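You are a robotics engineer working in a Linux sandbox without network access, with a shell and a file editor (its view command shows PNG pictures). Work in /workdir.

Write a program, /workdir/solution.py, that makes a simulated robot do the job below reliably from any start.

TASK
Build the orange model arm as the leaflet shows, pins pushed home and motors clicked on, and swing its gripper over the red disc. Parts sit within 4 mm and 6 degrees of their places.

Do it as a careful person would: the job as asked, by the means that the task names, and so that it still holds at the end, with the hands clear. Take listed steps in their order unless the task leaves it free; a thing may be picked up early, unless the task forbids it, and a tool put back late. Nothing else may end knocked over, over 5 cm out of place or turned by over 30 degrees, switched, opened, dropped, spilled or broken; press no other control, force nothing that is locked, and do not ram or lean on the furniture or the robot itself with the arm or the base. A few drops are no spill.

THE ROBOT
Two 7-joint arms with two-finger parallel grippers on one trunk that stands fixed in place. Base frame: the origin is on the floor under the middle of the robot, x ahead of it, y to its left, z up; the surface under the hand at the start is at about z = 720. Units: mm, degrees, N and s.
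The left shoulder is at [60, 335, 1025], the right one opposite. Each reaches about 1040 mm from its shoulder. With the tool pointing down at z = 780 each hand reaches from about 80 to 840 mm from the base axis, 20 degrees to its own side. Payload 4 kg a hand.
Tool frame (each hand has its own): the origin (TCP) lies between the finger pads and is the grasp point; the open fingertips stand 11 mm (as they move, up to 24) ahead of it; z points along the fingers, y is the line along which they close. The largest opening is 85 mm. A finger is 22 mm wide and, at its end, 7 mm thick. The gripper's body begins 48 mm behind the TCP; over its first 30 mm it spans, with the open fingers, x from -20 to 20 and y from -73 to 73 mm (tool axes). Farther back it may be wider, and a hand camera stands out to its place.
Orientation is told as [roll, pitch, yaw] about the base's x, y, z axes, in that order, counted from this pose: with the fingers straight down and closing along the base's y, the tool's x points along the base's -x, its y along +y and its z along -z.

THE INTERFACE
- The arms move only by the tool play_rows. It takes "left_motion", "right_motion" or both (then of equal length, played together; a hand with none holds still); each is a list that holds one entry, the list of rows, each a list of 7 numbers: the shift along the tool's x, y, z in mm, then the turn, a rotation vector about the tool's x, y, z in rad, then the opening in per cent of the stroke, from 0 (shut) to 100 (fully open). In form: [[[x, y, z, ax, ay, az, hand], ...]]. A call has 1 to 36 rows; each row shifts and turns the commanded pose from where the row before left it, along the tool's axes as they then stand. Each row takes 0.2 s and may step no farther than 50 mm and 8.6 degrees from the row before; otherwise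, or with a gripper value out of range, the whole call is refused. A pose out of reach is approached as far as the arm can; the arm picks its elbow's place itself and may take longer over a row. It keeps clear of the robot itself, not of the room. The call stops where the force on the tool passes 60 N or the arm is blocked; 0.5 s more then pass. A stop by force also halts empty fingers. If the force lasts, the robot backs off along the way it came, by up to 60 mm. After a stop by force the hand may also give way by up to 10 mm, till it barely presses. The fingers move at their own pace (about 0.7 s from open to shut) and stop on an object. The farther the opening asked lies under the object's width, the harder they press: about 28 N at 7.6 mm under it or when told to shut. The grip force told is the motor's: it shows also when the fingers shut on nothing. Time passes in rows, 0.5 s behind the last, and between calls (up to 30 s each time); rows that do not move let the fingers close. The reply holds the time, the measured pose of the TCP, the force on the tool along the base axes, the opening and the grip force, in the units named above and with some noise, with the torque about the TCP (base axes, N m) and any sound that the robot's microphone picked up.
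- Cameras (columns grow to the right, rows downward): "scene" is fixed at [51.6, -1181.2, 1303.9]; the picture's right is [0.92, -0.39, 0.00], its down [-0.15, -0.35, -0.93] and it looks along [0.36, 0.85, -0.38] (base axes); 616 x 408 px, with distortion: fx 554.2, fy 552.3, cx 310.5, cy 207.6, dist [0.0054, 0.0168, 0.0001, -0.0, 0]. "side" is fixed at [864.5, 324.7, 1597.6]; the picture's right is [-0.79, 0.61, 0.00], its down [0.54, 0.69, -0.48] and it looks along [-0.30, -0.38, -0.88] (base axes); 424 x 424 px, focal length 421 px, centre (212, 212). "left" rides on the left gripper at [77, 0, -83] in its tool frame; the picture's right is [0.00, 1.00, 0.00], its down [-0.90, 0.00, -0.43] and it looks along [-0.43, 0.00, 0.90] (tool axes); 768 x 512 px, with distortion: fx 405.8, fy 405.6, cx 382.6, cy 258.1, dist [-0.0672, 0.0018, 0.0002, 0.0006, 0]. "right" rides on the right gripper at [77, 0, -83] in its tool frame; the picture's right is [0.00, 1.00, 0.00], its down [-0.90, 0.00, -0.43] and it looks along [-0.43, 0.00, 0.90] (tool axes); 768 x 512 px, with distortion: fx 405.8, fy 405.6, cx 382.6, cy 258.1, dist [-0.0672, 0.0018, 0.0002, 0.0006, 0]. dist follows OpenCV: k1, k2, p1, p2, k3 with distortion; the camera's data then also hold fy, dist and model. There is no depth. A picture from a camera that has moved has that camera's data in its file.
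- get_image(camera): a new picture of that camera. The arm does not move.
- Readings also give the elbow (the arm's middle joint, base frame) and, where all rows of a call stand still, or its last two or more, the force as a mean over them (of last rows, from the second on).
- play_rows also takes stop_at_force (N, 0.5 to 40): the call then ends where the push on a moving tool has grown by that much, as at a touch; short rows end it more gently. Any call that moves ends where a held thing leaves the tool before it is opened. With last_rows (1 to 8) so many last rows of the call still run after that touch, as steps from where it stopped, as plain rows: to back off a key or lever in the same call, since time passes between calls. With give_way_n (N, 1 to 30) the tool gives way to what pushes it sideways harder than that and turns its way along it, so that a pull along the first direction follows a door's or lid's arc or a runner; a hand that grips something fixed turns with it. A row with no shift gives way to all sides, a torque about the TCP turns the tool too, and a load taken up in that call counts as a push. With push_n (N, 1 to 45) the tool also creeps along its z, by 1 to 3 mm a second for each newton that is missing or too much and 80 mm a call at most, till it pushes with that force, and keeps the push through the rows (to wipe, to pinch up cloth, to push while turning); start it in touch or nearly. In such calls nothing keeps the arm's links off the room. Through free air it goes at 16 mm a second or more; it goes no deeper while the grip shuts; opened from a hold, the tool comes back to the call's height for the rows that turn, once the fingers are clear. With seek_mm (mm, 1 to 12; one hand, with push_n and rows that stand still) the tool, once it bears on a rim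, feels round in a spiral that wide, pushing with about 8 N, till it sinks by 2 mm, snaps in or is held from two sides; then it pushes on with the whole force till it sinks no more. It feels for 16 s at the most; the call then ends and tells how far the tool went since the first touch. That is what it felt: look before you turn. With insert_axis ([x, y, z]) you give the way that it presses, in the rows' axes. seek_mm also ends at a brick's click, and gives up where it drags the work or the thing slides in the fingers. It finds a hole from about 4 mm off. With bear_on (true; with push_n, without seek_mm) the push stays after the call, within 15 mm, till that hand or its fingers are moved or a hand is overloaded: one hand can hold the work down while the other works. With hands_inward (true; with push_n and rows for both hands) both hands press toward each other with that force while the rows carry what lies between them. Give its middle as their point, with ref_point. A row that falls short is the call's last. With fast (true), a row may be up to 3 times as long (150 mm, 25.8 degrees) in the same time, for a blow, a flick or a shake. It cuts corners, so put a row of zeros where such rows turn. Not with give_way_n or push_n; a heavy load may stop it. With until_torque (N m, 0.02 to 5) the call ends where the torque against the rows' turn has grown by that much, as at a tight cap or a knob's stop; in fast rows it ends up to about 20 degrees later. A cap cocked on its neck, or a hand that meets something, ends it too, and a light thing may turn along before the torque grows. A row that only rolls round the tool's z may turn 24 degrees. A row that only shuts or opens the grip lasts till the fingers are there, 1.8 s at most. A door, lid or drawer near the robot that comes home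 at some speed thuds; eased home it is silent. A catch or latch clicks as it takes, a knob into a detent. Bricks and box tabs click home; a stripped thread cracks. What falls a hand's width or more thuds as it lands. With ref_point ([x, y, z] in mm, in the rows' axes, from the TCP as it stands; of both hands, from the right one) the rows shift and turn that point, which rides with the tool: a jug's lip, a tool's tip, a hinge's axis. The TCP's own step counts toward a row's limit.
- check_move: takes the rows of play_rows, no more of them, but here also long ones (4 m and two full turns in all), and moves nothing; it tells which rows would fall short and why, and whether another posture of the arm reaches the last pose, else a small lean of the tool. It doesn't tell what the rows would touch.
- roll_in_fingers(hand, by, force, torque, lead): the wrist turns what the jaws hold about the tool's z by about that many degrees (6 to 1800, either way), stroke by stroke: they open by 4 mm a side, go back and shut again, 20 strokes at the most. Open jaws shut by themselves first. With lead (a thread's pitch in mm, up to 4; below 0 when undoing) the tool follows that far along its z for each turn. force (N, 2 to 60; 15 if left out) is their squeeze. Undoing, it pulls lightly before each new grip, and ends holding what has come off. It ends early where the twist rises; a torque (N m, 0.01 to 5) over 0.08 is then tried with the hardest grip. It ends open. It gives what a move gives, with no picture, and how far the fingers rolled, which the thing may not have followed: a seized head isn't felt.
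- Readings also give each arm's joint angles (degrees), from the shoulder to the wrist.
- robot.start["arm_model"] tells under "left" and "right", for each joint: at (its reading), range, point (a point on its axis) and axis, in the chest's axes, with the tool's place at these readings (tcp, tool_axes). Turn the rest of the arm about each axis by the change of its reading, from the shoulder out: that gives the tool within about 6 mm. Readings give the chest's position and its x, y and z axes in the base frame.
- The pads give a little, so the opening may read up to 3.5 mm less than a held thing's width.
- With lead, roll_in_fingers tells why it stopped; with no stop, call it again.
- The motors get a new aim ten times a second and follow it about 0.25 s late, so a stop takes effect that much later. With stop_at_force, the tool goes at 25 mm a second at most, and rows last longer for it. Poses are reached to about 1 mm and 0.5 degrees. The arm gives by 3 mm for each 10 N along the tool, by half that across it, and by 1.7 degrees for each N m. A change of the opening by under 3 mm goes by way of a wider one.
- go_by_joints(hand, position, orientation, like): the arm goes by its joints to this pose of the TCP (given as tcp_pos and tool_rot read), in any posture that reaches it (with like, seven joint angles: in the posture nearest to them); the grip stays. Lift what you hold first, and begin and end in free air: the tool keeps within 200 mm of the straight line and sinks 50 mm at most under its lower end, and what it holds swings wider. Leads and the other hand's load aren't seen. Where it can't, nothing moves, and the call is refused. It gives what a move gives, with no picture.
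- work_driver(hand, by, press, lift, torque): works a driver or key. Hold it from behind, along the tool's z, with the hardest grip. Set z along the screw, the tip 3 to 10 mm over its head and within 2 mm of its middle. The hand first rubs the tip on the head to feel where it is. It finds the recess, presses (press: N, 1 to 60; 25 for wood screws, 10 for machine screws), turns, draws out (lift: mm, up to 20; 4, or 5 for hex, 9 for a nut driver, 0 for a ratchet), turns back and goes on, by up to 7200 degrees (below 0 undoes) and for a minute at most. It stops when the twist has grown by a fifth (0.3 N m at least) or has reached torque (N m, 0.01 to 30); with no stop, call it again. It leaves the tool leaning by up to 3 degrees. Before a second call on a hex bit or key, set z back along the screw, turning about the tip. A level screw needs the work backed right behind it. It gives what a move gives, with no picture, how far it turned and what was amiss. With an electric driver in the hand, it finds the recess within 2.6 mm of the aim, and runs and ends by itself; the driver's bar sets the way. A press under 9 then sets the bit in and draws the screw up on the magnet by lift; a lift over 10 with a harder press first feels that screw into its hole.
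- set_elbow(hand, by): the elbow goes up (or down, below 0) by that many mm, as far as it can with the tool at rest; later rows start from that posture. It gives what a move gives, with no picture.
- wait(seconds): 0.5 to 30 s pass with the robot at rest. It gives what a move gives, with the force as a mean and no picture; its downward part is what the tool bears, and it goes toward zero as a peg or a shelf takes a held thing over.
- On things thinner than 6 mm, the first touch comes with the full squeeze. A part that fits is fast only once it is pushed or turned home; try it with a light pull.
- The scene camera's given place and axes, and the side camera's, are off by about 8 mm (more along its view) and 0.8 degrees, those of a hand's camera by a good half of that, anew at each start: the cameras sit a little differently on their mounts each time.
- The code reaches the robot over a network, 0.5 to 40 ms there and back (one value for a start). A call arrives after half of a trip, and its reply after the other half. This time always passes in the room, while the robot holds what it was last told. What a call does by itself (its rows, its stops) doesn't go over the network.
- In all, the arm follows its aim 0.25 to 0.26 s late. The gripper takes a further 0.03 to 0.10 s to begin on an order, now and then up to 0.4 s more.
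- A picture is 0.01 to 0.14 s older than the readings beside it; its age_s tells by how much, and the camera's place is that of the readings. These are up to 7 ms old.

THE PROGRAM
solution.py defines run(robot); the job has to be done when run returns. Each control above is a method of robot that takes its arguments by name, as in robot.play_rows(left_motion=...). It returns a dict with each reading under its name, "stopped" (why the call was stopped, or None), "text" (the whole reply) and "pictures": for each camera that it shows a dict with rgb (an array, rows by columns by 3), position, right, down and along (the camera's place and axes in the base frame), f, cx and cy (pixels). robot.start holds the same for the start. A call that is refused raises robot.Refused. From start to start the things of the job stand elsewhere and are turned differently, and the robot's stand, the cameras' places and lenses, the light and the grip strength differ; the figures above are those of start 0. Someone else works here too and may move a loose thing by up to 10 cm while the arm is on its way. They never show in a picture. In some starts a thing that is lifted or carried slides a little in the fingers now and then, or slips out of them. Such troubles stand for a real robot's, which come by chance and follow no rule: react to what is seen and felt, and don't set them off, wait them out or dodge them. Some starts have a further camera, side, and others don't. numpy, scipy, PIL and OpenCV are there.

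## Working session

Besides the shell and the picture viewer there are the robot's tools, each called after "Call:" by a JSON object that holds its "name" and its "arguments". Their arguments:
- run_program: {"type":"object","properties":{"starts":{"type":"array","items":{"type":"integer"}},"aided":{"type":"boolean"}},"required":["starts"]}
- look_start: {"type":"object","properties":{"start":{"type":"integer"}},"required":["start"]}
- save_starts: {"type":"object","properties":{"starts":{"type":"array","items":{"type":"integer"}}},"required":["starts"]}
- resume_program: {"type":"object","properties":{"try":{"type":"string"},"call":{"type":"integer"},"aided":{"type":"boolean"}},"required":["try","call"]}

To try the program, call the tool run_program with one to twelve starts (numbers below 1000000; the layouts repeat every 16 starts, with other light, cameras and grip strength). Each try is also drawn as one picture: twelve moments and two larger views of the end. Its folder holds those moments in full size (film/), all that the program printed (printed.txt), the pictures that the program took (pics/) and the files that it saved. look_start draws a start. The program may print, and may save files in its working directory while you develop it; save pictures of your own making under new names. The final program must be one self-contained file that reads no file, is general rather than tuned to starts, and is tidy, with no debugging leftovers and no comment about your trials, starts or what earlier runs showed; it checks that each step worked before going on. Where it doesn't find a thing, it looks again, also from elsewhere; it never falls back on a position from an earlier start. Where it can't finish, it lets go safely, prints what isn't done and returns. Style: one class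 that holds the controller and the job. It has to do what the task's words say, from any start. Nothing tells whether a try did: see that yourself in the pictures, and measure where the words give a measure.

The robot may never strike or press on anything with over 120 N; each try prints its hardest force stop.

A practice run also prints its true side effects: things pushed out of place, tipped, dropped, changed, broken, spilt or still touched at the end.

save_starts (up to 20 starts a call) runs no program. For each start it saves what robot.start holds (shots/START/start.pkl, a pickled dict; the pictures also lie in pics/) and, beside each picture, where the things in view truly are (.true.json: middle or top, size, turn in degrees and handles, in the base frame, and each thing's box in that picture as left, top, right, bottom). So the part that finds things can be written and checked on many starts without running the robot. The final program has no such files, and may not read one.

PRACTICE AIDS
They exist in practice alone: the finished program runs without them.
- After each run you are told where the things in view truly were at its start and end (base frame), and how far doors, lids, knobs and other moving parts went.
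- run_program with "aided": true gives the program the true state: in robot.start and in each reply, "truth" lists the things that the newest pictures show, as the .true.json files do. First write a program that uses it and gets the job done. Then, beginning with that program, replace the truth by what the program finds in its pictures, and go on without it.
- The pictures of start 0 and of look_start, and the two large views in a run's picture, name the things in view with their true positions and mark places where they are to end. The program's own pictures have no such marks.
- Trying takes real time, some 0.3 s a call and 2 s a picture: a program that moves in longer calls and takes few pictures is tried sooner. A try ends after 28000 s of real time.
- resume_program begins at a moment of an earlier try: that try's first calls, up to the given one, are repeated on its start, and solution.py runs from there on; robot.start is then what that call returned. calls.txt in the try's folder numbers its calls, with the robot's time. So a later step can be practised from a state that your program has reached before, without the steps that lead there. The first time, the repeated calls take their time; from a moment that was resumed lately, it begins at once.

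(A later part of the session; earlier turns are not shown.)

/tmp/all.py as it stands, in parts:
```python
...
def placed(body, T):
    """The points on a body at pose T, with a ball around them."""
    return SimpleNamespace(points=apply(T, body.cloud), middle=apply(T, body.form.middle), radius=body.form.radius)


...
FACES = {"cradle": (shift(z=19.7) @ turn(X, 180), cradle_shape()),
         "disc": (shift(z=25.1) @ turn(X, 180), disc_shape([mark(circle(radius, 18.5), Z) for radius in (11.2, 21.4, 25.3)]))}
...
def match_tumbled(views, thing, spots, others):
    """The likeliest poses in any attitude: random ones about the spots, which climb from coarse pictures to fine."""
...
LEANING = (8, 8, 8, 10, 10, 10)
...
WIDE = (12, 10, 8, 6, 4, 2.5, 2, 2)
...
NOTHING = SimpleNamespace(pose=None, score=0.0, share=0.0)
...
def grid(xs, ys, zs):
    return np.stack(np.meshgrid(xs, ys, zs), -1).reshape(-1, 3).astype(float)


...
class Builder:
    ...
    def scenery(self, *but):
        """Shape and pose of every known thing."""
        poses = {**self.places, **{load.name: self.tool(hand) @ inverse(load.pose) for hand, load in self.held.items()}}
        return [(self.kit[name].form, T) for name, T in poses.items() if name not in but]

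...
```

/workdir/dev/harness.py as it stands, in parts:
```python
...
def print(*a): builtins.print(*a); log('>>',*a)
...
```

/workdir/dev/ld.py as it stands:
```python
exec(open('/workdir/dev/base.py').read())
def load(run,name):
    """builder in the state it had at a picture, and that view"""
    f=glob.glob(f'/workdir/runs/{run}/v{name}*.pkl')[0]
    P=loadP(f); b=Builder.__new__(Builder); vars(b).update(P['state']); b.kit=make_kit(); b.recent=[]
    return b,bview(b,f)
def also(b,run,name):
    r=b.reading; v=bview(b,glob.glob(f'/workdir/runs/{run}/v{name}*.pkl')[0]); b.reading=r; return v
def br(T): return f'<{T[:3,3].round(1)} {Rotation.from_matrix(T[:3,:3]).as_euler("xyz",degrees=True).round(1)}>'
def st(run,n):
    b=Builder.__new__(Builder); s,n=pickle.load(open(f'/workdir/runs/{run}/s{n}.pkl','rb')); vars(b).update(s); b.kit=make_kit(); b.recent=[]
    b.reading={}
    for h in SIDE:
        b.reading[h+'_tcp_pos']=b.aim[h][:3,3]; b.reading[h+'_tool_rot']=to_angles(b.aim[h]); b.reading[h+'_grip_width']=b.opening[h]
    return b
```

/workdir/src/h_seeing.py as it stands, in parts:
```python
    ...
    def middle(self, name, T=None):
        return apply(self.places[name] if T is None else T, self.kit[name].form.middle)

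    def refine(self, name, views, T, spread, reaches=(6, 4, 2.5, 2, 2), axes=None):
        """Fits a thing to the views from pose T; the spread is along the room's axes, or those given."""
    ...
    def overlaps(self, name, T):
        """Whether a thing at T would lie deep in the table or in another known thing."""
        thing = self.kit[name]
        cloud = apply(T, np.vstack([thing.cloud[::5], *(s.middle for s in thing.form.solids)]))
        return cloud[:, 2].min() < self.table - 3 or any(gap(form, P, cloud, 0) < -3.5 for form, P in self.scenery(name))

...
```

```bash
cd /workdir && cat > dev/t50.py <<'E'
# tumbled search variants on saved cases
__name__='x'
exec(open('dev/ld.py').read())
cases=pickle.load(open('dev/tumbled.pkl','rb'))
want={('022_start41','elbow pin'),('023_start13','turret'),('023_start2','cradle'),('023_start4','turret'),('023_start7','pedestal'),('024_start11','pedestal'),('024_start11','lower arm'),('024_start13','turret'),('024_start7','forearm'),('024_start9','lower arm'),('025_start52','pedestal'),('025_start54','turret'),('025_start60','cradle'),('025_start62','pedestal'),('025_start63','lower arm'),('028_start81','disc'),('028_start85','turret'),('028_start90','turret'),('028_start91','turret'),('025_start54','cradle')}
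jobs=[]
for run,name,views,c in cases:
    if (run,name) in want:
        want.remove((run,name)); k=-2 if name in FACES else -1
        jobs.append((run,name,views[:k][-3:] if len(views[:k])>1 else views[:2],c))
c=np.array([655.,262,738])
for w in (['509','512'],['509','512','515'],['515','519','525'],['555','561','564'],['561','564','567']): jobs.append(('028_start83','elbow pin',w,c))
c=np.array([502.,38,763])
for w in (['162','166'],['166','169','176'],['182','185','191'],['191','194','197']): jobs.append(('028_start86','black motor',w,c))
def variant(b,name,views,near,support,selective):
    thing, best = b.kit[name], NOTHING
    pitch = max(thing.form.radius / 10, 4)
    spots = near + grid(*[np.arange(-250, 251, pitch)] * 2, np.arange(10, 120, pitch))
    if support:
        tree=cKDTree(np.vstack([placed(b.kit[e],T).points for e,T in b.places.items() if e!=name]))
        spots=spots[np.minimum(tree.query(spots,distance_upper_bound=thing.form.radius)[0],spots[:,2]-b.table)<thing.form.radius]
    unlike=[e for e in b.places if e!='leaflet' and b.kit[e].paint!=thing.paint] if selective else []
    for T in match_tumbled(views, thing, spots, b.scenery(name,*unlike)):
        found = b.refine(name, views, T, LEANING, WIDE)
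        if found.score > best.score and found.share > 0.9 and not b.overlaps(name, found.pose): best = found
    return best
for run,name,w,c in jobs[int(sys.argv[1])::2]:
    b,v=load(run,w[-1]); V=[also(b,run,k) for k in w]; res=[]
    for sup,sel in ((0,0),(1,0),(1,1)):
        t=time.time(); f=variant(b,name,V,np.r_[c[:2]+(40,-30),b.table],sup,sel)
        e=np.linalg.norm(b.middle(name,f.pose)-c) if f.pose is not None else 999
        res.append(f'{"HIT " if e<12 else "miss"} {f.score:.2f} {time.time()-t:2.0f}s')
    print(f'{run} {name:12s}',len(w),' | '.join(res),flush=True)
E
(python3 dev/t50.py 0 > /tmp/a0.txt 2>&1 & python3 dev/t50.py 1 > /tmp/a1.txt 2>&1; wait); sort /tmp/a0.txt /tmp/a1.txt
```

```text
022_start41 elbow pin    3 HIT  0.77 11s | HIT  0.74 12s | miss 0.00 12s
023_start13 turret       3 miss 0.00 13s | miss 0.00 14s | miss 0.00 15s
023_start2 cradle       3 miss 0.00 13s | miss 0.00 13s | miss 0.00 13s
023_start4 turret       2 HIT  0.85 11s | HIT  0.85 12s | HIT  0.85 12s
023_start7 pedestal     2 HIT  0.78 11s | HIT  0.80 12s | HIT  0.79 11s
024_start11 lower arm    2 HIT  0.87 10s | HIT  0.87 10s | HIT  0.87 10s
024_start11 pedestal     2 HIT  0.91 10s | HIT  0.92 11s | HIT  0.92 11s
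024_start13 turret       2 HIT  0.91 11s | HIT  0.91 12s | HIT  0.91 13s
024_start7 forearm      2 HIT  0.85 14s | HIT  0.85 12s | HIT  0.86 13s
024_start9 lower arm    2 HIT  0.85 12s | HIT  0.86 12s | HIT  0.85 11s
025_start52 pedestal     3 HIT  0.78 14s | HIT  0.78 16s | HIT  0.77 15s
025_start54 cradle       2 miss 0.29  8s | HIT  0.84 10s | HIT  0.85 12s
025_start54 turret       2 HIT  0.89 12s | HIT  0.89 13s | HIT  0.89 13s
025_start60 cradle       2 HIT  0.90 11s | HIT  0.89 11s | HIT  0.89 13s
025_start62 pedestal     2 HIT  0.87 11s | HIT  0.86 12s | HIT  0.85 11s
025_start63 lower arm    2 HIT  0.90 11s | HIT  0.90 12s | HIT  0.90 12s
028_start81 disc         2 HIT  0.81 11s | HIT  0.83 11s | HIT  0.81 11s
028_start83 elbow pin    2 miss 0.14 10s | miss 0.32 10s | HIT  0.73  9s
028_start83 elbow pin    3 miss 0.00 12s | miss 0.26 12s | miss 0.00 12s
028_start83 elbow pin    3 miss 0.29  8s | miss 0.40 10s | HIT  0.64 11s
028_start83 elbow pin    3 miss 0.33  8s | miss 0.24  9s | HIT  0.69 10s
028_start83 elbow pin    3 miss 0.35 13s | HIT  0.36 13s | HIT  0.77 13s
028_start85 turret       2 HIT  0.88 11s | HIT  0.88 12s | HIT  0.88 12s
028_start86 black motor  2 miss 0.00 11s | miss 0.00 11s | miss 0.00 10s
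028_start86 black motor  3 miss 0.00 12s | miss 0.17 12s | HIT  0.62 13s
028_start86 black motor  3 miss 0.24 14s | miss 0.00 14s | HIT  0.57 13s
028_start86 black motor  3 miss 0.38 10s | miss 0.32 11s | miss 0.49 10s
028_start90 turret       3 HIT  0.77 15s | HIT  0.77 14s | HIT  0.78 16s
028_start91 turret       3 HIT  0.80 15s | HIT  0.81 16s | HIT  0.79 15s
```

```bash
cd /workdir; ls; cat src/h_seeing.py; cat dev/t50.py; cat dev/mk.sh
```

```text
dev
pics
runs
shots
solution.py
src
start0
v

    # ------------------------------------------------------------ seeing

    def view_of(self, hand, picture):
        view, other = make_view(picture), OTHER[hand]
        view.hand, view.tool, view.camera = hand, self.tool(hand), self.tool(hand) @ self.mounts[hand]
        view.screens = [(shape(hand_shape(round(self.width(hand))).solids[:8]), view.tool, 0.5),
                        (hand_shape(round(self.width(other))), self.tool(other), 1.5)]
        return view

    def look(self, hand):
        """A new picture. The last few are kept until the model is touched again."""
        self.recent = self.recent[-5:] + [self.view_of(hand, self.robot.get_image(camera=hand)["pictures"][hand])]
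        return self.recent[-1]

    def look_at(self, target, distance, unlike=(), hands=tuple(SIDE), slants=(10, 30), ways=range(0, 360, 30), name=None,
                along=None):
        """A picture of a spot, from a free place that differs from the views given: a list of one view, or of none.

        name: the thing at the spot. along: a line that the camera should look along.
        """
        eyes = [turn(Z, way) @ turn(Y, slant) @ shift(z=distance) for slant in slants for way in ways]
        poses = np.array([pose(target) @ eye @ turn(X, 180) @ roll @ inverse(CAMERA) for eye in eyes for roll in ROUND[::2]])
        hands = [hand for hand in hands if hand not in self.held]
        spots, form = target + grid(*[(-12, 12)] * 2, (0, 15)), hand_shape(round(OPEN))
        clouds = self.obstacles() + [placed(body, T) for hand in self.held for body, T in self.bodies(hand, self.tool(hand))]
        screens = [(hand_shape(round(self.width(hand))), self.tool(hand), 1.5) for hand in self.held]
        costs, sights = [np.zeros(0)], unit((poses @ CAMERA)[:, :3, 3] - target)
        for hand in hands:
            cost = self.strain(hand, poses) + np.array([np.dot(apart(self.aim[hand], T), (1 / 400, 1 / 120)) for T in poses])
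            if along is not None:
                cost += 8 * (1 - abs(sights @ along))
            for view in unlike:
                cost += 4 * ramp(angle(sights, view.camera[:3, 3] - target), 45, 10)
                cost += 3 * (view.hand == hand) * ramp(np.array([apart(view.tool, T)[1] for T in poses]), 90, 20)
            costs.append(cost)
        costs = np.concatenate(costs)

        def judge(k):
            hand, T = hands[k // len(poses)], poses[k % len(poses)]
            eye = SimpleNamespace(screens=screens, camera=T @ CAMERA)
            if min(least_gap(form, T, clouds, 26), self.height(form, T)) > 25:
                return SimpleNamespace(k=k, hand=hand, pose=T,
                                       cost=costs[k] + 8 * covered(eye, spots, self.scenery(name, "plate")).mean())

        for _ in range(3):
            best = cheapest(costs, judge)
            if best is None:
                break
            if (OTHER[best.hand] in self.held or self.park(OTHER[best.hand])) and self.travel(best.hand, best.pose):
                self.set_fingers(best.hand, OPEN)
                return [self.look(best.hand)]
            costs[best.k] = np.inf
        return []

    def middle(self, name, T=None):
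        return apply(self.places[name] if T is None else T, self.kit[name].form.middle)

    def refine(self, name, views, T, spread, reaches=(6, 4, 2.5, 2, 2), axes=None):
        """Fits a thing to the views from pose T; the spread is along the room's axes, or those given."""
        thing, others = self.kit[name], self.scenery(name)
        frame = inverse(T) @ (pose(self.middle(name, T)) if axes is None else axes)
        views = best_views(views, apply(T, thing.cloud[::len(thing.cloud) // 20]))
        T = fit(views, thing.form, T, spread, others, reaches, frame)
        score, share = rate(views, thing, T, others)
        return SimpleNamespace(pose=T, score=score, share=share)

    def overlaps(self, name, T):
        """Whether a thing at T would lie deep in the table or in another known thing."""
        thing = self.kit[name]
        cloud = apply(T, np.vstack([thing.cloud[::5], *(s.middle for s in thing.form.solids)]))
        return cloud[:, 2].min() < self.table - 3 or any(gap(form, P, cloud, 0) < -3.5 for form, P in self.scenery(name))

    def settle_on(self, name, views, T):
        """The best fit near T: lying flat, or else leaning on something."""
        best = self.refine(name, views, T, RESTING, NEAR)
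        if 0.15 < best.score < 0.8 and name not in FIXTURES:
            if least_gap(self.kit[name].form, best.pose, self.obstacles(name), 6) < 6:
                leaning = self.refine(name, views, best.pose, LEANING, WIDE)
                if leaning.score > best.score + 0.05:
                    return leaning
        return best

    def search(self, name, views, rests, effort=1):
        """Looks for a thing in the views, lying on the table or the plate in one of the rests."""
        thing = self.kit[name]
        shrink = 4 if thing.form.radius > 100 else 2
        pitch = 2.0 * shrink
        spots = grid(np.arange(340, 1050 if name == "leaflet" else 980, pitch), np.arange(-750, 700, pitch), [self.table])
        if "plate" in self.places and name != "plate":
            x, y, _ = apply(inverse(self.places["plate"]), spots).T
            spots[:, 2] += 10 * ((abs(x - 70) < 125) & (abs(y) < 60))
            spots = spots[(x > BENCH[0, 0] - 60) & (x < BENCH[1, 0]) & (y > BENCH[0, 1])]
        best = NOTHING
        for rest in rests if views else ():
            rest = shift(*-apply(rest, thing.form.middle)[:2]) @ rest
            radius = np.linalg.norm(apply(rest, thing.form.points)[:, :2], axis=1).max()
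            repeats = sum(angle(twin[:3, :3] @ rest[2, :3], rest[2, :3]) < 1 for twin in thing.twins)
            yaws = np.arange(0, 360 / repeats, min(15, np.degrees(1.5 * pitch / radius)))
            if name in FIXTURES:
                yaws = yaws[abs((yaws - heading(X if name == "leaflet" else -Y) + 180) % 360 - 180) < 25]
            for T in match(views, thing, [turn(Z, yaw) @ rest for yaw in yaws], spots, shrink, self.scenery(name), effort,
                           6 * shrink):
                found = self.settle_on(name, views, T)
                if found.score > best.score and found.share > 0.45 and not self.overlaps(name, found.pose):
                    best = found
                if best.score > (0.75 if len(rests) == 1 else 0.82):
                    return best
        return self.polish(name, views, best) if best.score > 0.3 else best

    def search_tumbled(self, name, views, near):
        """Looks about a spot for a part that has fallen and lies on something or leans on it."""
        thing, best = self.kit[name], NOTHING
        pitch = max(thing.form.radius / 10, 4)
        spots = near + grid(*[np.arange(-250, 251, pitch)] * 2, np.arange(10, 120, pitch))
        for T in match_tumbled(views, thing, spots, self.scenery(name)):
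            found = self.refine(name, views, T, LEANING, WIDE)
            if found.score > best.score and found.share > 0.9 and not self.overlaps(name, found.pose):
                best = found
        return best

    def polish(self, name, views, found):
        """Starts a fit anew from a little to each side, in case it has caught on a neighbouring edge."""
        along = unit(found.pose[:3, np.argmax(self.kit[name].form.reach * (abs(found.pose[2, :3]) < 0.7))] * (1, 1, 0))
        nudged = [self.refine(name, views, shift(*(5 * sign * way)) @ found.pose, RESTING, (4, 3, 2, 2))
                  for way in (along, np.cross(Z, along)) for sign in (1, -1)]
        return max([found] + nudged, key=lambda each: each.score)

    def recognise(self, name, views, effort=1):
        """The best pose of a part in the views: lying as usual, in the rack if it is a pin, or in any other way."""
        rests, options = self.kit[name].rests, []
        for slot in RACK if "pin" in name else ():
            found = self.refine(name, views, self.places["stand"] @ slot, (3, 3, 1, 4, 4, 4))
            if found.score > FOUND and not any(
                    other != name and self.kit[other] is self.kit[name] and misfit(self.kit[name], T, found.pose) < 10
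                    for other, T in self.places.items()):
                return found
        options.append(self.search(name, views, rests[:1], effort))
        if options[0].score < 0.68 and effort > 1:
            options.append(self.search(name, views, rests[1:], effort))
        return max(options, key=lambda found: found.score)

    def right_way_up(self, name, views, T):
        """Of a flat, round part at T and the same turned over, the pose that a look at its face bears out."""
        over, marked = FACES[name]
        views = views + self.look_at(self.middle(name, T), 260, slants=(15, 35, 55), along=T[:3, 2])
        fits = []
        for _ in range(4):
            fits.append(self.settle_on(name, views, T))
            T = fits[-1].pose
            T = shift(z=self.height(marked, T) - self.height(marked, T @ over)) @ T @ over
        return max(fits, key=lambda found: marks_seen(views, marked, found.pose) + found.score / 3).pose

    def find(self, name):
        """Looks for a missing part from ever new places: around where it was last, then all over the bench."""
        near, views = np.r_[self.middle(name, self.missing[name])[:2], self.table], []
        tour = sorted(apply(self.places["plate"], grid((-230, 70, 370), (-110, 130), [0])),
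                      key=lambda spot: np.linalg.norm(spot - near))
        form = self.kit[name].form
        self.unknown_height = np.clip(2 * form.radius, 60, 120)
        for target in 3 * [near] + 2 * tour:
            views = views[-4:] + self.look_at(target, 380, views[-4:])
            if STEP[name].parent in ("plate", *self.built) and self.seen_at_seat(STEP[name]):
                break
            self.check_around(views[-2:], name)
            found = self.recognise(name, views[-2:], 2)
            if found.score < SURE and len(views) > 1:
                found = max(found, self.search_tumbled(name, views[-3:], target), key=lambda each: each.score)
            if found.score > 0.35:
                views += self.look_at(self.middle(name, found.pose), 255 + form.radius / 2, views[-2:], slants=(15, 35))
                found = max(self.settle_on(name, views[-3:], found.pose), self.recognise(name, views[-3:], 2),
                            key=lambda each: each.score)
            if found.score > FOUND and found.share > 0.9:
                T = self.right_way_up(name, views[-2:], found.pose) if name in FACES else found.pose
                self.places[name] = shift(z=max(self.table - apply(T, form.points)[:, 2].min(), 0)) @ T
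                break
        else:
            raise Stuck(f"the {name} was not found")
        self.unknown_height = 0.0
        del self.missing[name]
        self.check_around(views[-3:], name)

    def lose(self, name):
        """Notes that a part is not where it was thought to be, and so is nothing that stood on it."""
        for each in [each.name for each in STEPS if each.parent == name and each.name in self.built]:
            self.lose(each)
        self.missing[name] = self.places.pop(name)
        self.built = [each for each in self.built if each != name]
        self.unfastened.discard(name)

    def check_around(self, views, but):
        """Follows the loose parts that the views show well, and notes those that are gone."""
        for name in [name for name in self.places if name not in (but, *FIXTURES, *self.built)]:
            score, share = rate(views, self.kit[name], self.places[name], self.scenery(name))
            if share > 0.8 and score < 0.3:
                found = self.refine(name, views, self.places[name], RESTING, (10, 6, 4, 2.5, 2))
                if found.score > FOUND:
                    self.places[name] = found.pose
                elif found.score < 0.3:
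                    self.lose(name)

    def gauge(self, views, names, reaches, seen=None):
        """Fits the mounts of both cameras, the table's height and the named things to the views."""
        for reach in reaches:
            things = [(self.kit[name].form, self.places[name]) for name in names]
            self.mounts, poses, rise = calibrate(views, things, self.mounts, reach, seen)
            self.places.update(zip(names, poses))
            self.table, seen = self.table + rise, None
            for view in views:
                view.camera = view.tool @ self.mounts[view.hand]

    def find_fixture(self, name, views, target, distance, **aspect):
        """Finds the plate, the stand or the leaflet in the last views, taking more of them if need be."""
        for count in range(6):
            found = [self.search(name, [view], self.kit[name].rests, 2) for view in views[-1 if count else 0:]]
            if any(each.score > 0.4 for each in found):
                self.places[name] = max(found, key=lambda each: each.score).pose
                return views
            views = views + self.look_at(target + 150 * Y * (0, 1, -1)[count % 3], distance, views, **aspect)
        raise Stuck(f"the {name} was not found")

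    def tour(self):
        """Finds the plate and the leaflet, then takes pictures of the plate from all sides and of the whole bench."""
        views = [self.view_of(hand, self.robot.start["pictures"][hand]) for hand in SIDE]
        views = self.find_fixture("plate", views, np.array([620, 0, self.table]), 480)
        centre, gauges = self.middle("plate"), []
        views += self.find_fixture("leaflet", [], np.array([880, centre[1], self.table + 100]), 540,
                                   hands=["right"], slants=(45, 55), ways=(165, 180, 195))
        self.unknown_height = 120.0
        for hand, x in (("right", 760), ("right", 450), ("right", None), ("left", None), ("left", 450), ("left", 760)):
            if x:
                views += self.look_at(np.array([x, centre[1] + 300 * SIDE[hand], self.table]), 400, [], [hand], (10, 25, 40))
            else:
                for _ in range(3):
                    gauges += self.look_at(centre, 320, gauges, [hand], (15, 30))
        return views, gauges

    def survey(self, views, gauges):
        """Gauges both hand cameras on the plate, finds every part, and gauges the cameras again on them all."""
        seen = [self.refine("plate", [view], self.places["plate"], (15, 15, 15, 1.5, 1.5, 3),
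                            (24, 16, 10, 6, 4, 2.5, 2)).pose for view in gauges]
        self.gauge(gauges, ["plate"], (2, 4, 3, 2), seen)
        views = views + gauges
        for view in views:
            view.camera = view.tool @ self.mounts[view.hand]
        self.places["leaflet"] = self.refine("leaflet", views, self.places["leaflet"], RESTING, (14, 9, 6, 4, 2.5)).pose
        self.places["leaflet"][2, 3] = self.table
        stand = self.refine("stand", views, self.places["plate"] @ shift(-220, -15), RESTING)
        if stand.score > 0.35:
            self.places["stand"] = stand.pose
        else:
            self.find_fixture("stand", views, stand.pose[:3, 3], 330)
        self.gauge(views, ["plate", "stand"], (4, 2.5))
        for effort, least in ((1, 0.62), (3, FOUND)):
            for name in [name for name in self.kit if name not in self.places]:
                found = self.recognise(name, views, effort)
                if found.score > least:
                    self.places[name] = found.pose
            self.gauge(views, [name for name in self.places if name != "leaflet"], (2.5, 2))
        self.missing = {name: pose(self.middle("plate")) for name in self.kit if name not in self.places}
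        self.unknown_height = 0.0
# tumbled search variants on saved cases
__name__='x'
exec(open('dev/ld.py').read())
cases=pickle.load(open('dev/tumbled.pkl','rb'))
want={('022_start41','elbow pin'),('023_start13','turret'),('023_start2','cradle'),('023_start4','turret'),('023_start7','pedestal'),('024_start11','pedestal'),('024_start11','lower arm'),('024_start13','turret'),('024_start7','forearm'),('024_start9','lower arm'),('025_start52','pedestal'),('025_start54','turret'),('025_start60','cradle'),('025_start62','pedestal'),('025_start63','lower arm'),('028_start81','disc'),('028_start85','turret'),('028_start90','turret'),('028_start91','turret'),('025_start54','cradle')}
jobs=[]
for run,name,views,c in cases:
    if (run,name) in want:
        want.remove((run,name)); k=-2 if name in FACES else -1
        jobs.append((run,name,views[:k][-3:] if len(views[:k])>1 else views[:2],c))
c=np.array([655.,262,738])
for w in (['509','512'],['509','512','515'],['515','519','525'],['555','561','564'],['561','564','567']): jobs.append(('028_start83','elbow pin',w,c))
c=np.array([502.,38,763])
for w in (['162','166'],['166','169','176'],['182','185','191'],['191','194','197']): jobs.append(('028_start86','black motor',w,c))
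def variant(b,name,views,near,support,selective):
    thing, best = b.kit[name], NOTHING
    pitch = max(thing.form.radius / 10, 4)
    spots = near + grid(*[np.arange(-250, 251, pitch)] * 2, np.arange(10, 120, pitch))
    if support:
        tree=cKDTree(np.vstack([placed(b.kit[e],T).points for e,T in b.places.items() if e!=name]))
        spots=spots[np.minimum(tree.query(spots,distance_upper_bound=thing.form.radius)[0],spots[:,2]-b.table)<thing.form.radius]
    unlike=[e for e in b.places if e!='leaflet' and b.kit[e].paint!=thing.paint] if selective else []
    for T in match_tumbled(views, thing, spots, b.scenery(name,*unlike)):
        found = b.refine(name, views, T, LEANING, WIDE)
        if found.score > best.score and found.share > 0.9 and not b.overlaps(name, found.pose): best = found
    return best
for run,name,w,c in jobs[int(sys.argv[1])::2]:
    b,v=load(run,w[-1]); V=[also(b,run,k) for k in w]; res=[]
    for sup,sel in ((0,0),(1,0),(1,1)):
        t=time.time(); f=variant(b,name,V,np.r_[c[:2]+(40,-30),b.table],sup,sel)
        e=np.linalg.norm(b.middle(name,f.pose)-c) if f.pose is not None else 999
        res.append(f'{"HIT " if e<12 else "miss"} {f.score:.2f} {time.time()-t:2.0f}s')
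    print(f'{run} {name:12s}',len(w),' | '.join(res),flush=True)
#!/bin/bash
cd /workdir; cat src/[a-k]_*.py dev/harness.py "$@" > solution.py; python3 -m py_compile solution.py; rm -rf __pycache__
```

```bash
cd /workdir; cat src/g_builder.py; grep -n "def match_tumbled" -A60 src/f_search.py
```

```text
# ---------------------------------------------------------------- the job

OTHER = {"left": "right", "right": "left"}
OPEN = 85.0
HOVER = 70.0
ASIDE = -25.0
JOINT_PLAY = 3.6  # degrees by which the forearm swings before the turret goes along
FIXTURES = ("plate", "stand", "leaflet")
SWINGING = ("turret", "lower arm", "forearm")
GLARING, SEEN, FOUND, SURE = 0.25, 0.4, 0.5, 0.65  # how well the pictures bear out a pose
BENCH = np.array([(-340, -240), (500, 300)])  # corners of this workplace in the plate's axes

# How sure a pose is before a fit: mm along and degrees about three axes.
RESTING = (15, 15, 0.03, 0.03, 0.03, 12)
LEANING = (8, 8, 8, 10, 10, 10)
GRIPPED = (3, 0.3, 3, 1, 6, 1)
SEATED = (1, 1, 0.03, 1, 1, 3)
SWUNG = (3, 3, 1, 1.5, 1.5, 3)
SWAYED = (3, 3, 1.5, 3, 3, 4)

# How far from a thing's outline each step of a fit looks for edges (pixels).
NEAR = (8, 5, 3, 2, 2)
WIDE = (12, 10, 8, 6, 4, 2.5, 2, 2)

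STILL = (np.zeros(3),)  # the path of a hand that stays where it is
NOTHING = SimpleNamespace(pose=None, score=0.0, share=0.0)


class Stuck(Exception):
    """The job cannot go on."""


def cheapest(costs, judge, bound=np.inf, enough=np.inf):
    """The best option below the bound, where judge(k) makes option k with a cost of at least costs[k], or None."""
    best = None
    for k in np.argsort(costs):
        if costs[k] >= bound or not enough:
            break
        option = judge(k)
        enough -= bool(option)
        if option and option.cost < bound:
            best, bound = option, option.cost
    return best


def grid(xs, ys, zs):
    return np.stack(np.meshgrid(xs, ys, zs), -1).reshape(-1, 3).astype(float)


def backed(T, distance):
    """A tool pose drawn back along the fingers."""
    return T @ shift(z=-distance)


class Builder:
    """Finds the parts of the model arm, puts them together as the leaflet shows, and swings the arm over the disc."""

    def __init__(self, robot):
        self.robot, self.reading = robot, robot.start
        self.kit = make_kit()
        self.arms = {hand: measure_arm(robot.start, hand) for hand in SIDE}
        self.aim = {hand: self.tool(hand) for hand in SIDE}
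        self.opening = dict.fromkeys(SIDE, OPEN)
        self.mounts = {hand: inverse(self.aim[hand]) @ told_pose(robot.start["pictures"][hand]) for hand in SIDE}
        self.table = 720.0
        self.unknown_height = 265.0
        self.places = {}
        self.held = {}
        self.missing = {}
        self.built = []
        self.unfastened = set()
        self.recent = []
        self.shunned = []
        self.misses = dict.fromkeys(STEP, 0)
        self.clicks = 0
        self.jolted = False

    # ------------------------------------------------------------ moving

    def tool(self, hand):
        return from_angles(self.reading[hand + "_tcp_pos"], self.reading[hand + "_tool_rot"])

    def width(self, hand):
        return float(np.clip(self.reading[hand + "_grip_width"], 0, OPEN))

    def holder(self, name):
        return next((hand for hand, load in self.held.items() if load.name == name), None)

    def rows(self, hand, poses):
        chain = [self.aim[hand], *poses]
        return {hand + "_motion": [[[*map(float, to_step(inverse(a) @ b)), 100 * self.opening[hand] / OPEN]
                                    for a, b in zip(chain, poses)]]}

    def play(self, hand, poses, **options):
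        """Runs the tool through the poses. False if it was stopped, fell short or lost its load."""
        for first in range(0, len(poses), 36):
            self.reading = self.robot.play_rows(**self.rows(hand, poses[first:first + 36]), **options)
            self.clicks += sum("heard" in line and ("snap" in line or "click" in line)
                               for line in self.reading["text"].splitlines())
            through = not self.reading["stopped"] and "out of reach" not in self.reading["text"]
            self.aim[hand] = poses[first:first + 36][-1] if through and "push_n" not in options else self.tool(hand)
            if hand in self.held and not through and self.width(hand) < self.held[hand].width - 5:
                self.reading = self.robot.wait(seconds=0.7)
            for each in [each for each in self.held if self.width(each) < 2.5]:
                name = self.held.pop(each).name
                print(f"The {name} slipped out of the fingers.")
                self.missing[name] = shift(*self.tool(each)[:2, 3], self.table) @ self.kit[name].rests[0]
                self.jolted, through = True, False
            if not through:
                return False
        return True

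    @staticmethod
    def line(A, B, pace=40.0, long_way=False):
        distance, degrees = apart(A, B)
        count = max(distance / pace, (360 - degrees if long_way else degrees) / 7, 1)
        while True:
            poses = between(A, B, int(np.ceil(count)), long_way)
            if max(apart(a, b)[1] for a, b in zip([A, *poses], poses)) < 8.3:
                return list(poses)
            count *= 1.15

    def move(self, hand, T, pace=20.0, **options):
        return self.play(hand, self.line(self.aim[hand], T, pace), **options)

    def set_fingers(self, hand, opening):
        if abs(opening - self.opening[hand]) > 0.5:
            self.opening[hand] = float(opening)
            self.play(hand, [self.aim[hand]] * 2)

    def creep(self, hand, T, way, stages):
        """Comes up to T along a way, correcting at each stage what friction in the joints has left over."""
        for count, back in enumerate((*stages, 0, 0, 0)):
            now = self.tool(hand)
            error = T[:3, 3] - now[:3, 3]
            if count > len(stages) and np.linalg.norm(np.cross(error, way)) < 0.45 and abs(error @ way) < 1:
                break
            self.aim[hand] = now
            if not self.move(hand, shift(*(-way * back)) @ T, 10, stop_at_force=6):
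                return False
        return True

    def strain(self, hand, poses):
        """What it costs the arm to hold each pose: tilt, joints near their limits, reaching across. inf: out of reach."""
        arm, poses = self.arms[hand], np.asarray(poses)
        flat = poses.reshape(-1, 4, 4)
        cost = np.full(len(flat), np.inf)
        wrist = flat[:, :3, 3] - arm.hand * flat[:, :3, 2]
        tilt, across = angle(flat[:, :3, 2], -Z), -arm.side * wrist[:, 1]
        near = (np.linalg.norm(wrist - arm.shoulder, axis=1) < arm.upper + arm.fore) & (tilt < 125) & (across < 260)
        if near.any():
            bent = postures(arm, flat[near])
            room = (bent.room - abs(np.degrees(SWIVELS) - 25) / 15).max(1)
            room = np.minimum(room, arm.limits[6, 1] - abs(bent.joints[:, USUAL, 6]))
            cost[near] = np.where(room > 3, (tilt[near] / 35) ** 2 + ramp(room, 15, 3) * 3
                                  + ramp(abs(bent.joints[:, USUAL, 4]), 110, 160) * 3
                                  + ramp(across[near], -150, 260) * 1.5, np.inf)
        return cost.reshape(poses.shape[:-2])

    def scenery(self, *but):
        """Shape and pose of every known thing."""
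        poses = {**self.places, **{load.name: self.tool(hand) @ inverse(load.pose) for hand, load in self.held.items()}}
        return [(self.kit[name].form, T) for name, T in poses.items() if name not in but]

    def obstacles(self, *but):
        """Points on every thing, a missing one where it was last, and fences where the neighbours' work begins."""
        clouds = [placed(self.kit[name], T) for name, T in {**self.places, **self.missing}.items() if name not in but]
        for xs in ((-420, -440), (500, 520, 560, 600)) if "plate" in self.places else ():
            fence = apply(self.places["plate"], grid(xs, np.arange(-100, 400, 15), np.arange(10, 101, 15)))
            clouds.append(SimpleNamespace(**extent(fence)))
        return clouds

    def height(self, form, T):
        return (form.points @ T[2, :3]).min() + T[2, 3] - self.table - self.unknown_height

    def bodies(self, hand, T):
        """The hand, and its load if it has one, each with its pose when the tool is at T."""
        loads = [self.held[hand]] if hand in self.held else []
        return [(hand_body(2 * round(self.width(hand) / 2)), T)] + [(self.kit[load.name], T @ inverse(load.pose))
                                                                    for load in loads]

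    def clearance(self, hand, T, clouds, limit):
        """How far the hand and its load would stay from the clouds and the table."""
        for body, P in self.bodies(hand, T):
            limit = least_gap(body.form, P, clouds, min(limit, self.height(body.form, P)))
        return limit

    def leg_maker(self, hand, start, goal, margin):
        """A function that gives the poses from A to B if the arm reaches them and keeps the margin, or else None."""
        arm, other = self.arms[hand], OTHER[hand]
        clouds = self.obstacles() + [placed(body, T) for body, T in self.bodies(other, self.tool(other))]
        ends = [(T, min(8, self.clearance(hand, T, clouds, 10) - 1.5)) for T in (start, goal)]
        least = min(1, postures(arm, start).room.max() - 1)

        def clear(T):
            need = min(margin, *(room + margin / 50 * (np.linalg.norm((T - end)[:2, 3]) + apart(T, end)[1])
                                 for end, room in ends))
            return self.clearance(hand, T, clouds, need + 1) > need

        def leg(A, B):
            for long_way in (False, True):
                poses = self.line(A, B, 16 + margin, long_way)
                bent = postures(arm, [A] + poses)
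                if bent.room.max(1).min() >= least and abs(np.diff(bent.joints[:, USUAL, 6])).max() < 200:
                    return poses if all(clear(T) for first in (2, 0, 1, 3) for T in poses[::-1][first::4]) else None

        return leg

    def routes(self, hand, start, goal, detours):
        """Ways from start to goal that keep clear of things: straight; up, across and down; or by random detours."""
        def joined(corners):
            legs = []
            for A, B in zip(corners, corners[1:]):
                legs.append(leg(A, B) if max(apart(A, B)) > 0.01 else [])
                if legs[-1] is None:
                    return []
            return [[T for poses in legs for T in poses + poses[-1:]]]

        leg = self.leg_maker(hand, start, goal, 22)
        yield from joined([start, goal])
        for lift in (0, 30, 60, 100, 150, 210):
            top = max(start[2, 3], goal[2, 3]) + lift
            yield from joined([start, *(shift(z=top - T[2, 3]) @ T for T in (start, goal)), goal])
        random, trees = np.random.default_rng(len(self.shunned)), ([[start]], [[goal]])
        for margin in (22, 14, 9, 9) if detours else ():
            leg = self.leg_maker(hand, start, goal, margin)
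            for side in 50 * (0, 1):
                chain, far = trees[side][random.integers(len(trees[side]))], trees[1 - side]
                inward = unit((self.arms[hand].shoulder - chain[-1][:3, 3]) * (1, 1, 0))
                way = random.uniform(30, 130) * (0.4 * inward + 0.4 * Z + random.normal(0, 0.5, 3))
                turned = between(chain[-1], far[0][0], 8, random.random() < 0.2)[random.integers(8)]
                T = pose(chain[-1][:3, 3] + way, (turned if random.random() < 0.4 else chain[-1])[:3, :3])
                if leg(chain[-1], T):
                    trees[side].append(chain + [T])
                    for rest in [far[0], far[-1], min(far, key=lambda each: sum(apart(each[-1], T)))][:len(far)]:
                        if leg(T, rest[-1]):
                            corners = (chain + [T] + rest[::-1])[::1 - 2 * side]
                            for k in range(len(corners) - 2, 0, -1):
                                if leg(corners[k - 1], corners[k + 1]):
                                    del corners[k]
                            yield from joined(corners)

    def reachable(self, hand, poses):
        try:
            reply = self.robot.check_move(**self.rows(hand, poses[:-2][::-(len(poses) // 34 + 1)][::-1] + poses[-2:]))
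        except self.robot.Refused:
            return False
        return not reply.get(hand + " hand would fall short")

    def route(self, hand, goal, beyond=(), detours=False):
        """The first of the routes to the goal that the arm can follow, on to the poses beyond; or None."""
        if apart(self.aim[hand], self.tool(hand))[0] > 3:
            self.aim[hand] = self.tool(hand)
        return next((poses for poses in itertools.islice(self.routes(hand, self.aim[hand], goal, detours), 12 if detours else 3)
                     if self.reachable(hand, poses + [goal, *beyond])), None)

    def home(self, hand):
        return from_angles((440, 520 * SIDE[hand], self.table + 390), (0, 0, 70 * SIDE[hand]))

    def flipped(self, hand):
        """Whether an arm's wrist or shoulder has flipped over, so that its joints end elsewhere than usual."""
        usual, joints = postures(self.arms[hand], self.tool(hand)).joints[0], self.reading[hand + "_joint angles"]
        return joints[5] < 0 or abs(usual - joints).max(1).min() > 70

    def unwind(self, hand):
        """Frees an arm that is flipped or wound up: swings it up and aside about its shoulder, then goes home by joints."""
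        start, goal, shoulder = self.tool(hand), self.home(hand), pose(self.arms[hand].shoulder)
        here, there = apply(inverse(shoulder), [start[:3, 3], goal[:3, 3]])
        for part, rise in itertools.product((1, 0.6, 0.3, 0), (0, 50, -40)):
            if not self.flipped(hand) and self.route(hand, goal) is not None:
                return
            toward = np.r_[(here + part * (there - here))[:2], there[2] + rise + 50 * (1 - part)]
            poses = self.route(hand, shoulder @ aligned(here, toward) @ inverse(shoulder) @ start)
            if poses is not None and self.play(hand, poses) and (self.flipped(hand) or self.route(hand, goal) is None):
                with contextlib.suppress(self.robot.Refused):
                    self.reading = self.robot.go_by_joints(
                        hand=hand, position=goal[:3, 3].tolist(), orientation=to_angles(goal).tolist(),
                        like=postures(self.arms[hand], goal).joints[0, USUAL].tolist())
                    self.aim[hand] = self.tool(hand)

    def travel(self, hand, goal, *beyond):
        """Takes the hand through free air to the goal. False if it doesn't get there or loses its load."""
        loaded, poses = hand in self.held, self.route(hand, goal, beyond)
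        if poses is None and not self.flipped(hand):
            poses = self.route(hand, goal, beyond, detours=True)
        if poses is None:
            self.unwind(hand)
            poses = self.route(hand, goal, beyond, detours=True)
        if poses is None:
            self.shunned.append((hand, goal))
            return False
        return self.play(hand, poses) and apart(self.tool(hand), goal)[0] < 8 and loaded == (hand in self.held)

    def park(self, hand):
        """Takes a hand out of the other's way."""
        if apart(self.tool(hand), self.home(hand))[0] > 30 and self.travel(hand, self.home(hand)):
            self.unwind(hand)
        return apart(self.tool(hand), self.home(hand))[0] <= 30
154:def match_tumbled(views, thing, spots, others):
155-    """The likeliest poses in any attitude: random ones about the spots, which climb from coarse pictures to fine."""
156-    def scattered(turns, middles):
157-        poses = np.tile(np.eye(4), (len(middles), 1, 1))
158-        poses[:, :3, :3], poses[:, :3, 3] = turns.as_matrix(), middles - turns.apply(thing.form.middle)
159-        return poses
160-
161-    random, radius = np.random.default_rng(len(spots)), thing.form.radius
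162-    coarse = 8 if radius > 100 else 4 if radius > 35 else 2
163-    order, score = prospects(views, thing, spots, coarse, others)
164-    homes = order[(1500 * random.random(300000) ** 2).astype(int)]
165-    turns, middles = Rotation.from_quat(random.normal(size=(len(homes), 4))), spots[homes]
166-    scores = score(scattered(turns, middles), homes)
167-    for count, shrink, stride in ((4000, coarse, 0.14), (2000, coarse, 0.08), (1000, coarse // 2, 0.06),
168-                                  (400, coarse // 2, 0.03), (200, 2, 0.02)):
169-        score, kept = prospects(views, thing, spots, max(shrink, 2), others)[1], np.repeat(np.argsort(-scores)[:count], 40)
170-        steps = random.normal(0, stride, (len(kept), 6)) * (np.arange(len(kept)) % 40 > 0)[:, None]
171-        turns = turns[kept] * Rotation.from_rotvec(steps[:, 3:])
172-        middles, homes = middles[kept] + 0.5 * radius * steps[:, :3], homes[kept]
173-        scores = score(scattered(turns, middles), homes)
174-        best = scores.reshape(-1, 40).argmax(1) + 40 * np.arange(count)
175-        turns, middles, homes, scores = turns[best], middles[best], homes[best], scores[best]
176-    return distinct(thing, scattered(turns, middles), scores, 8, radius / 5)
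177-
178-
179-def misfit(thing, A, B):
180-    """How far (mm) the ends of a thing lie apart between two poses, whichever way round it looks the same."""
181-    ends = thing.form.middle + np.vstack([np.eye(3), -np.eye(3)]) * thing.form.reach
182-    if thing.is_round:
183-        return np.linalg.norm(apply(A, ends[[2, 5]]) - apply(B, ends[[2, 5]]), axis=1).max()
184-    return min(np.linalg.norm(apply(A, ends) - apply(B @ twin, ends), axis=1).max() for twin in thing.twins)
185-
186-
187-def edge_hits(view, line):
188-    """From 0 to 1, how well the picture bears out each edge point."""
189-    offset, strength = find_edges(view, line, 2.5)
190-    at, along = line.uv + offset[:, None] * line.normal, line.normal[:, ::-1] * (0.5, -0.5)
191-    askew = np.sqrt(np.mean((sample(view.image, at + along) - sample(view.image, at - along)) ** 2, 1))
192-    return ramp(strength, 1.5, 5) * ramp(abs(offset) / line.zoom, 1.8, 0.8) * ramp(askew / (strength + 1), 0.7, 0.35)
193-
194-
195-def marks_seen(views, form, T):
196-    """How well the views bear out the marks on a shape's faces; with none in sight, as well as by chance."""
197-    hits, weights = [0.25], [5.0]
198-    for view in views:
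199-        line = trace(view, form, T)
200-        if len(line.uv) >= 8:
201-            hits.extend(edge_hits(view, line))
202-            weights.extend(line.weight * (line.owner < 0))
203-    return np.average(hits, weights=weights)
204-
205-
206-def rate(views, thing, T, others=()):
207-    """From 0 to 1, how well the views bear out a thing at pose T, and how much of it they show."""
208-    scores, shares = [], []
209-    for view in views:
210-        line = trace(view, thing.form, T, others)
211-        if len(line.uv) < 8:
212-            continue
213-        some = np.arange(0, len(thing.cloud), len(thing.cloud) // 200)
214-        some = some[~hidden(thing.form, thing.cloud[some], inverse(line.C)[:3, 3])]
```

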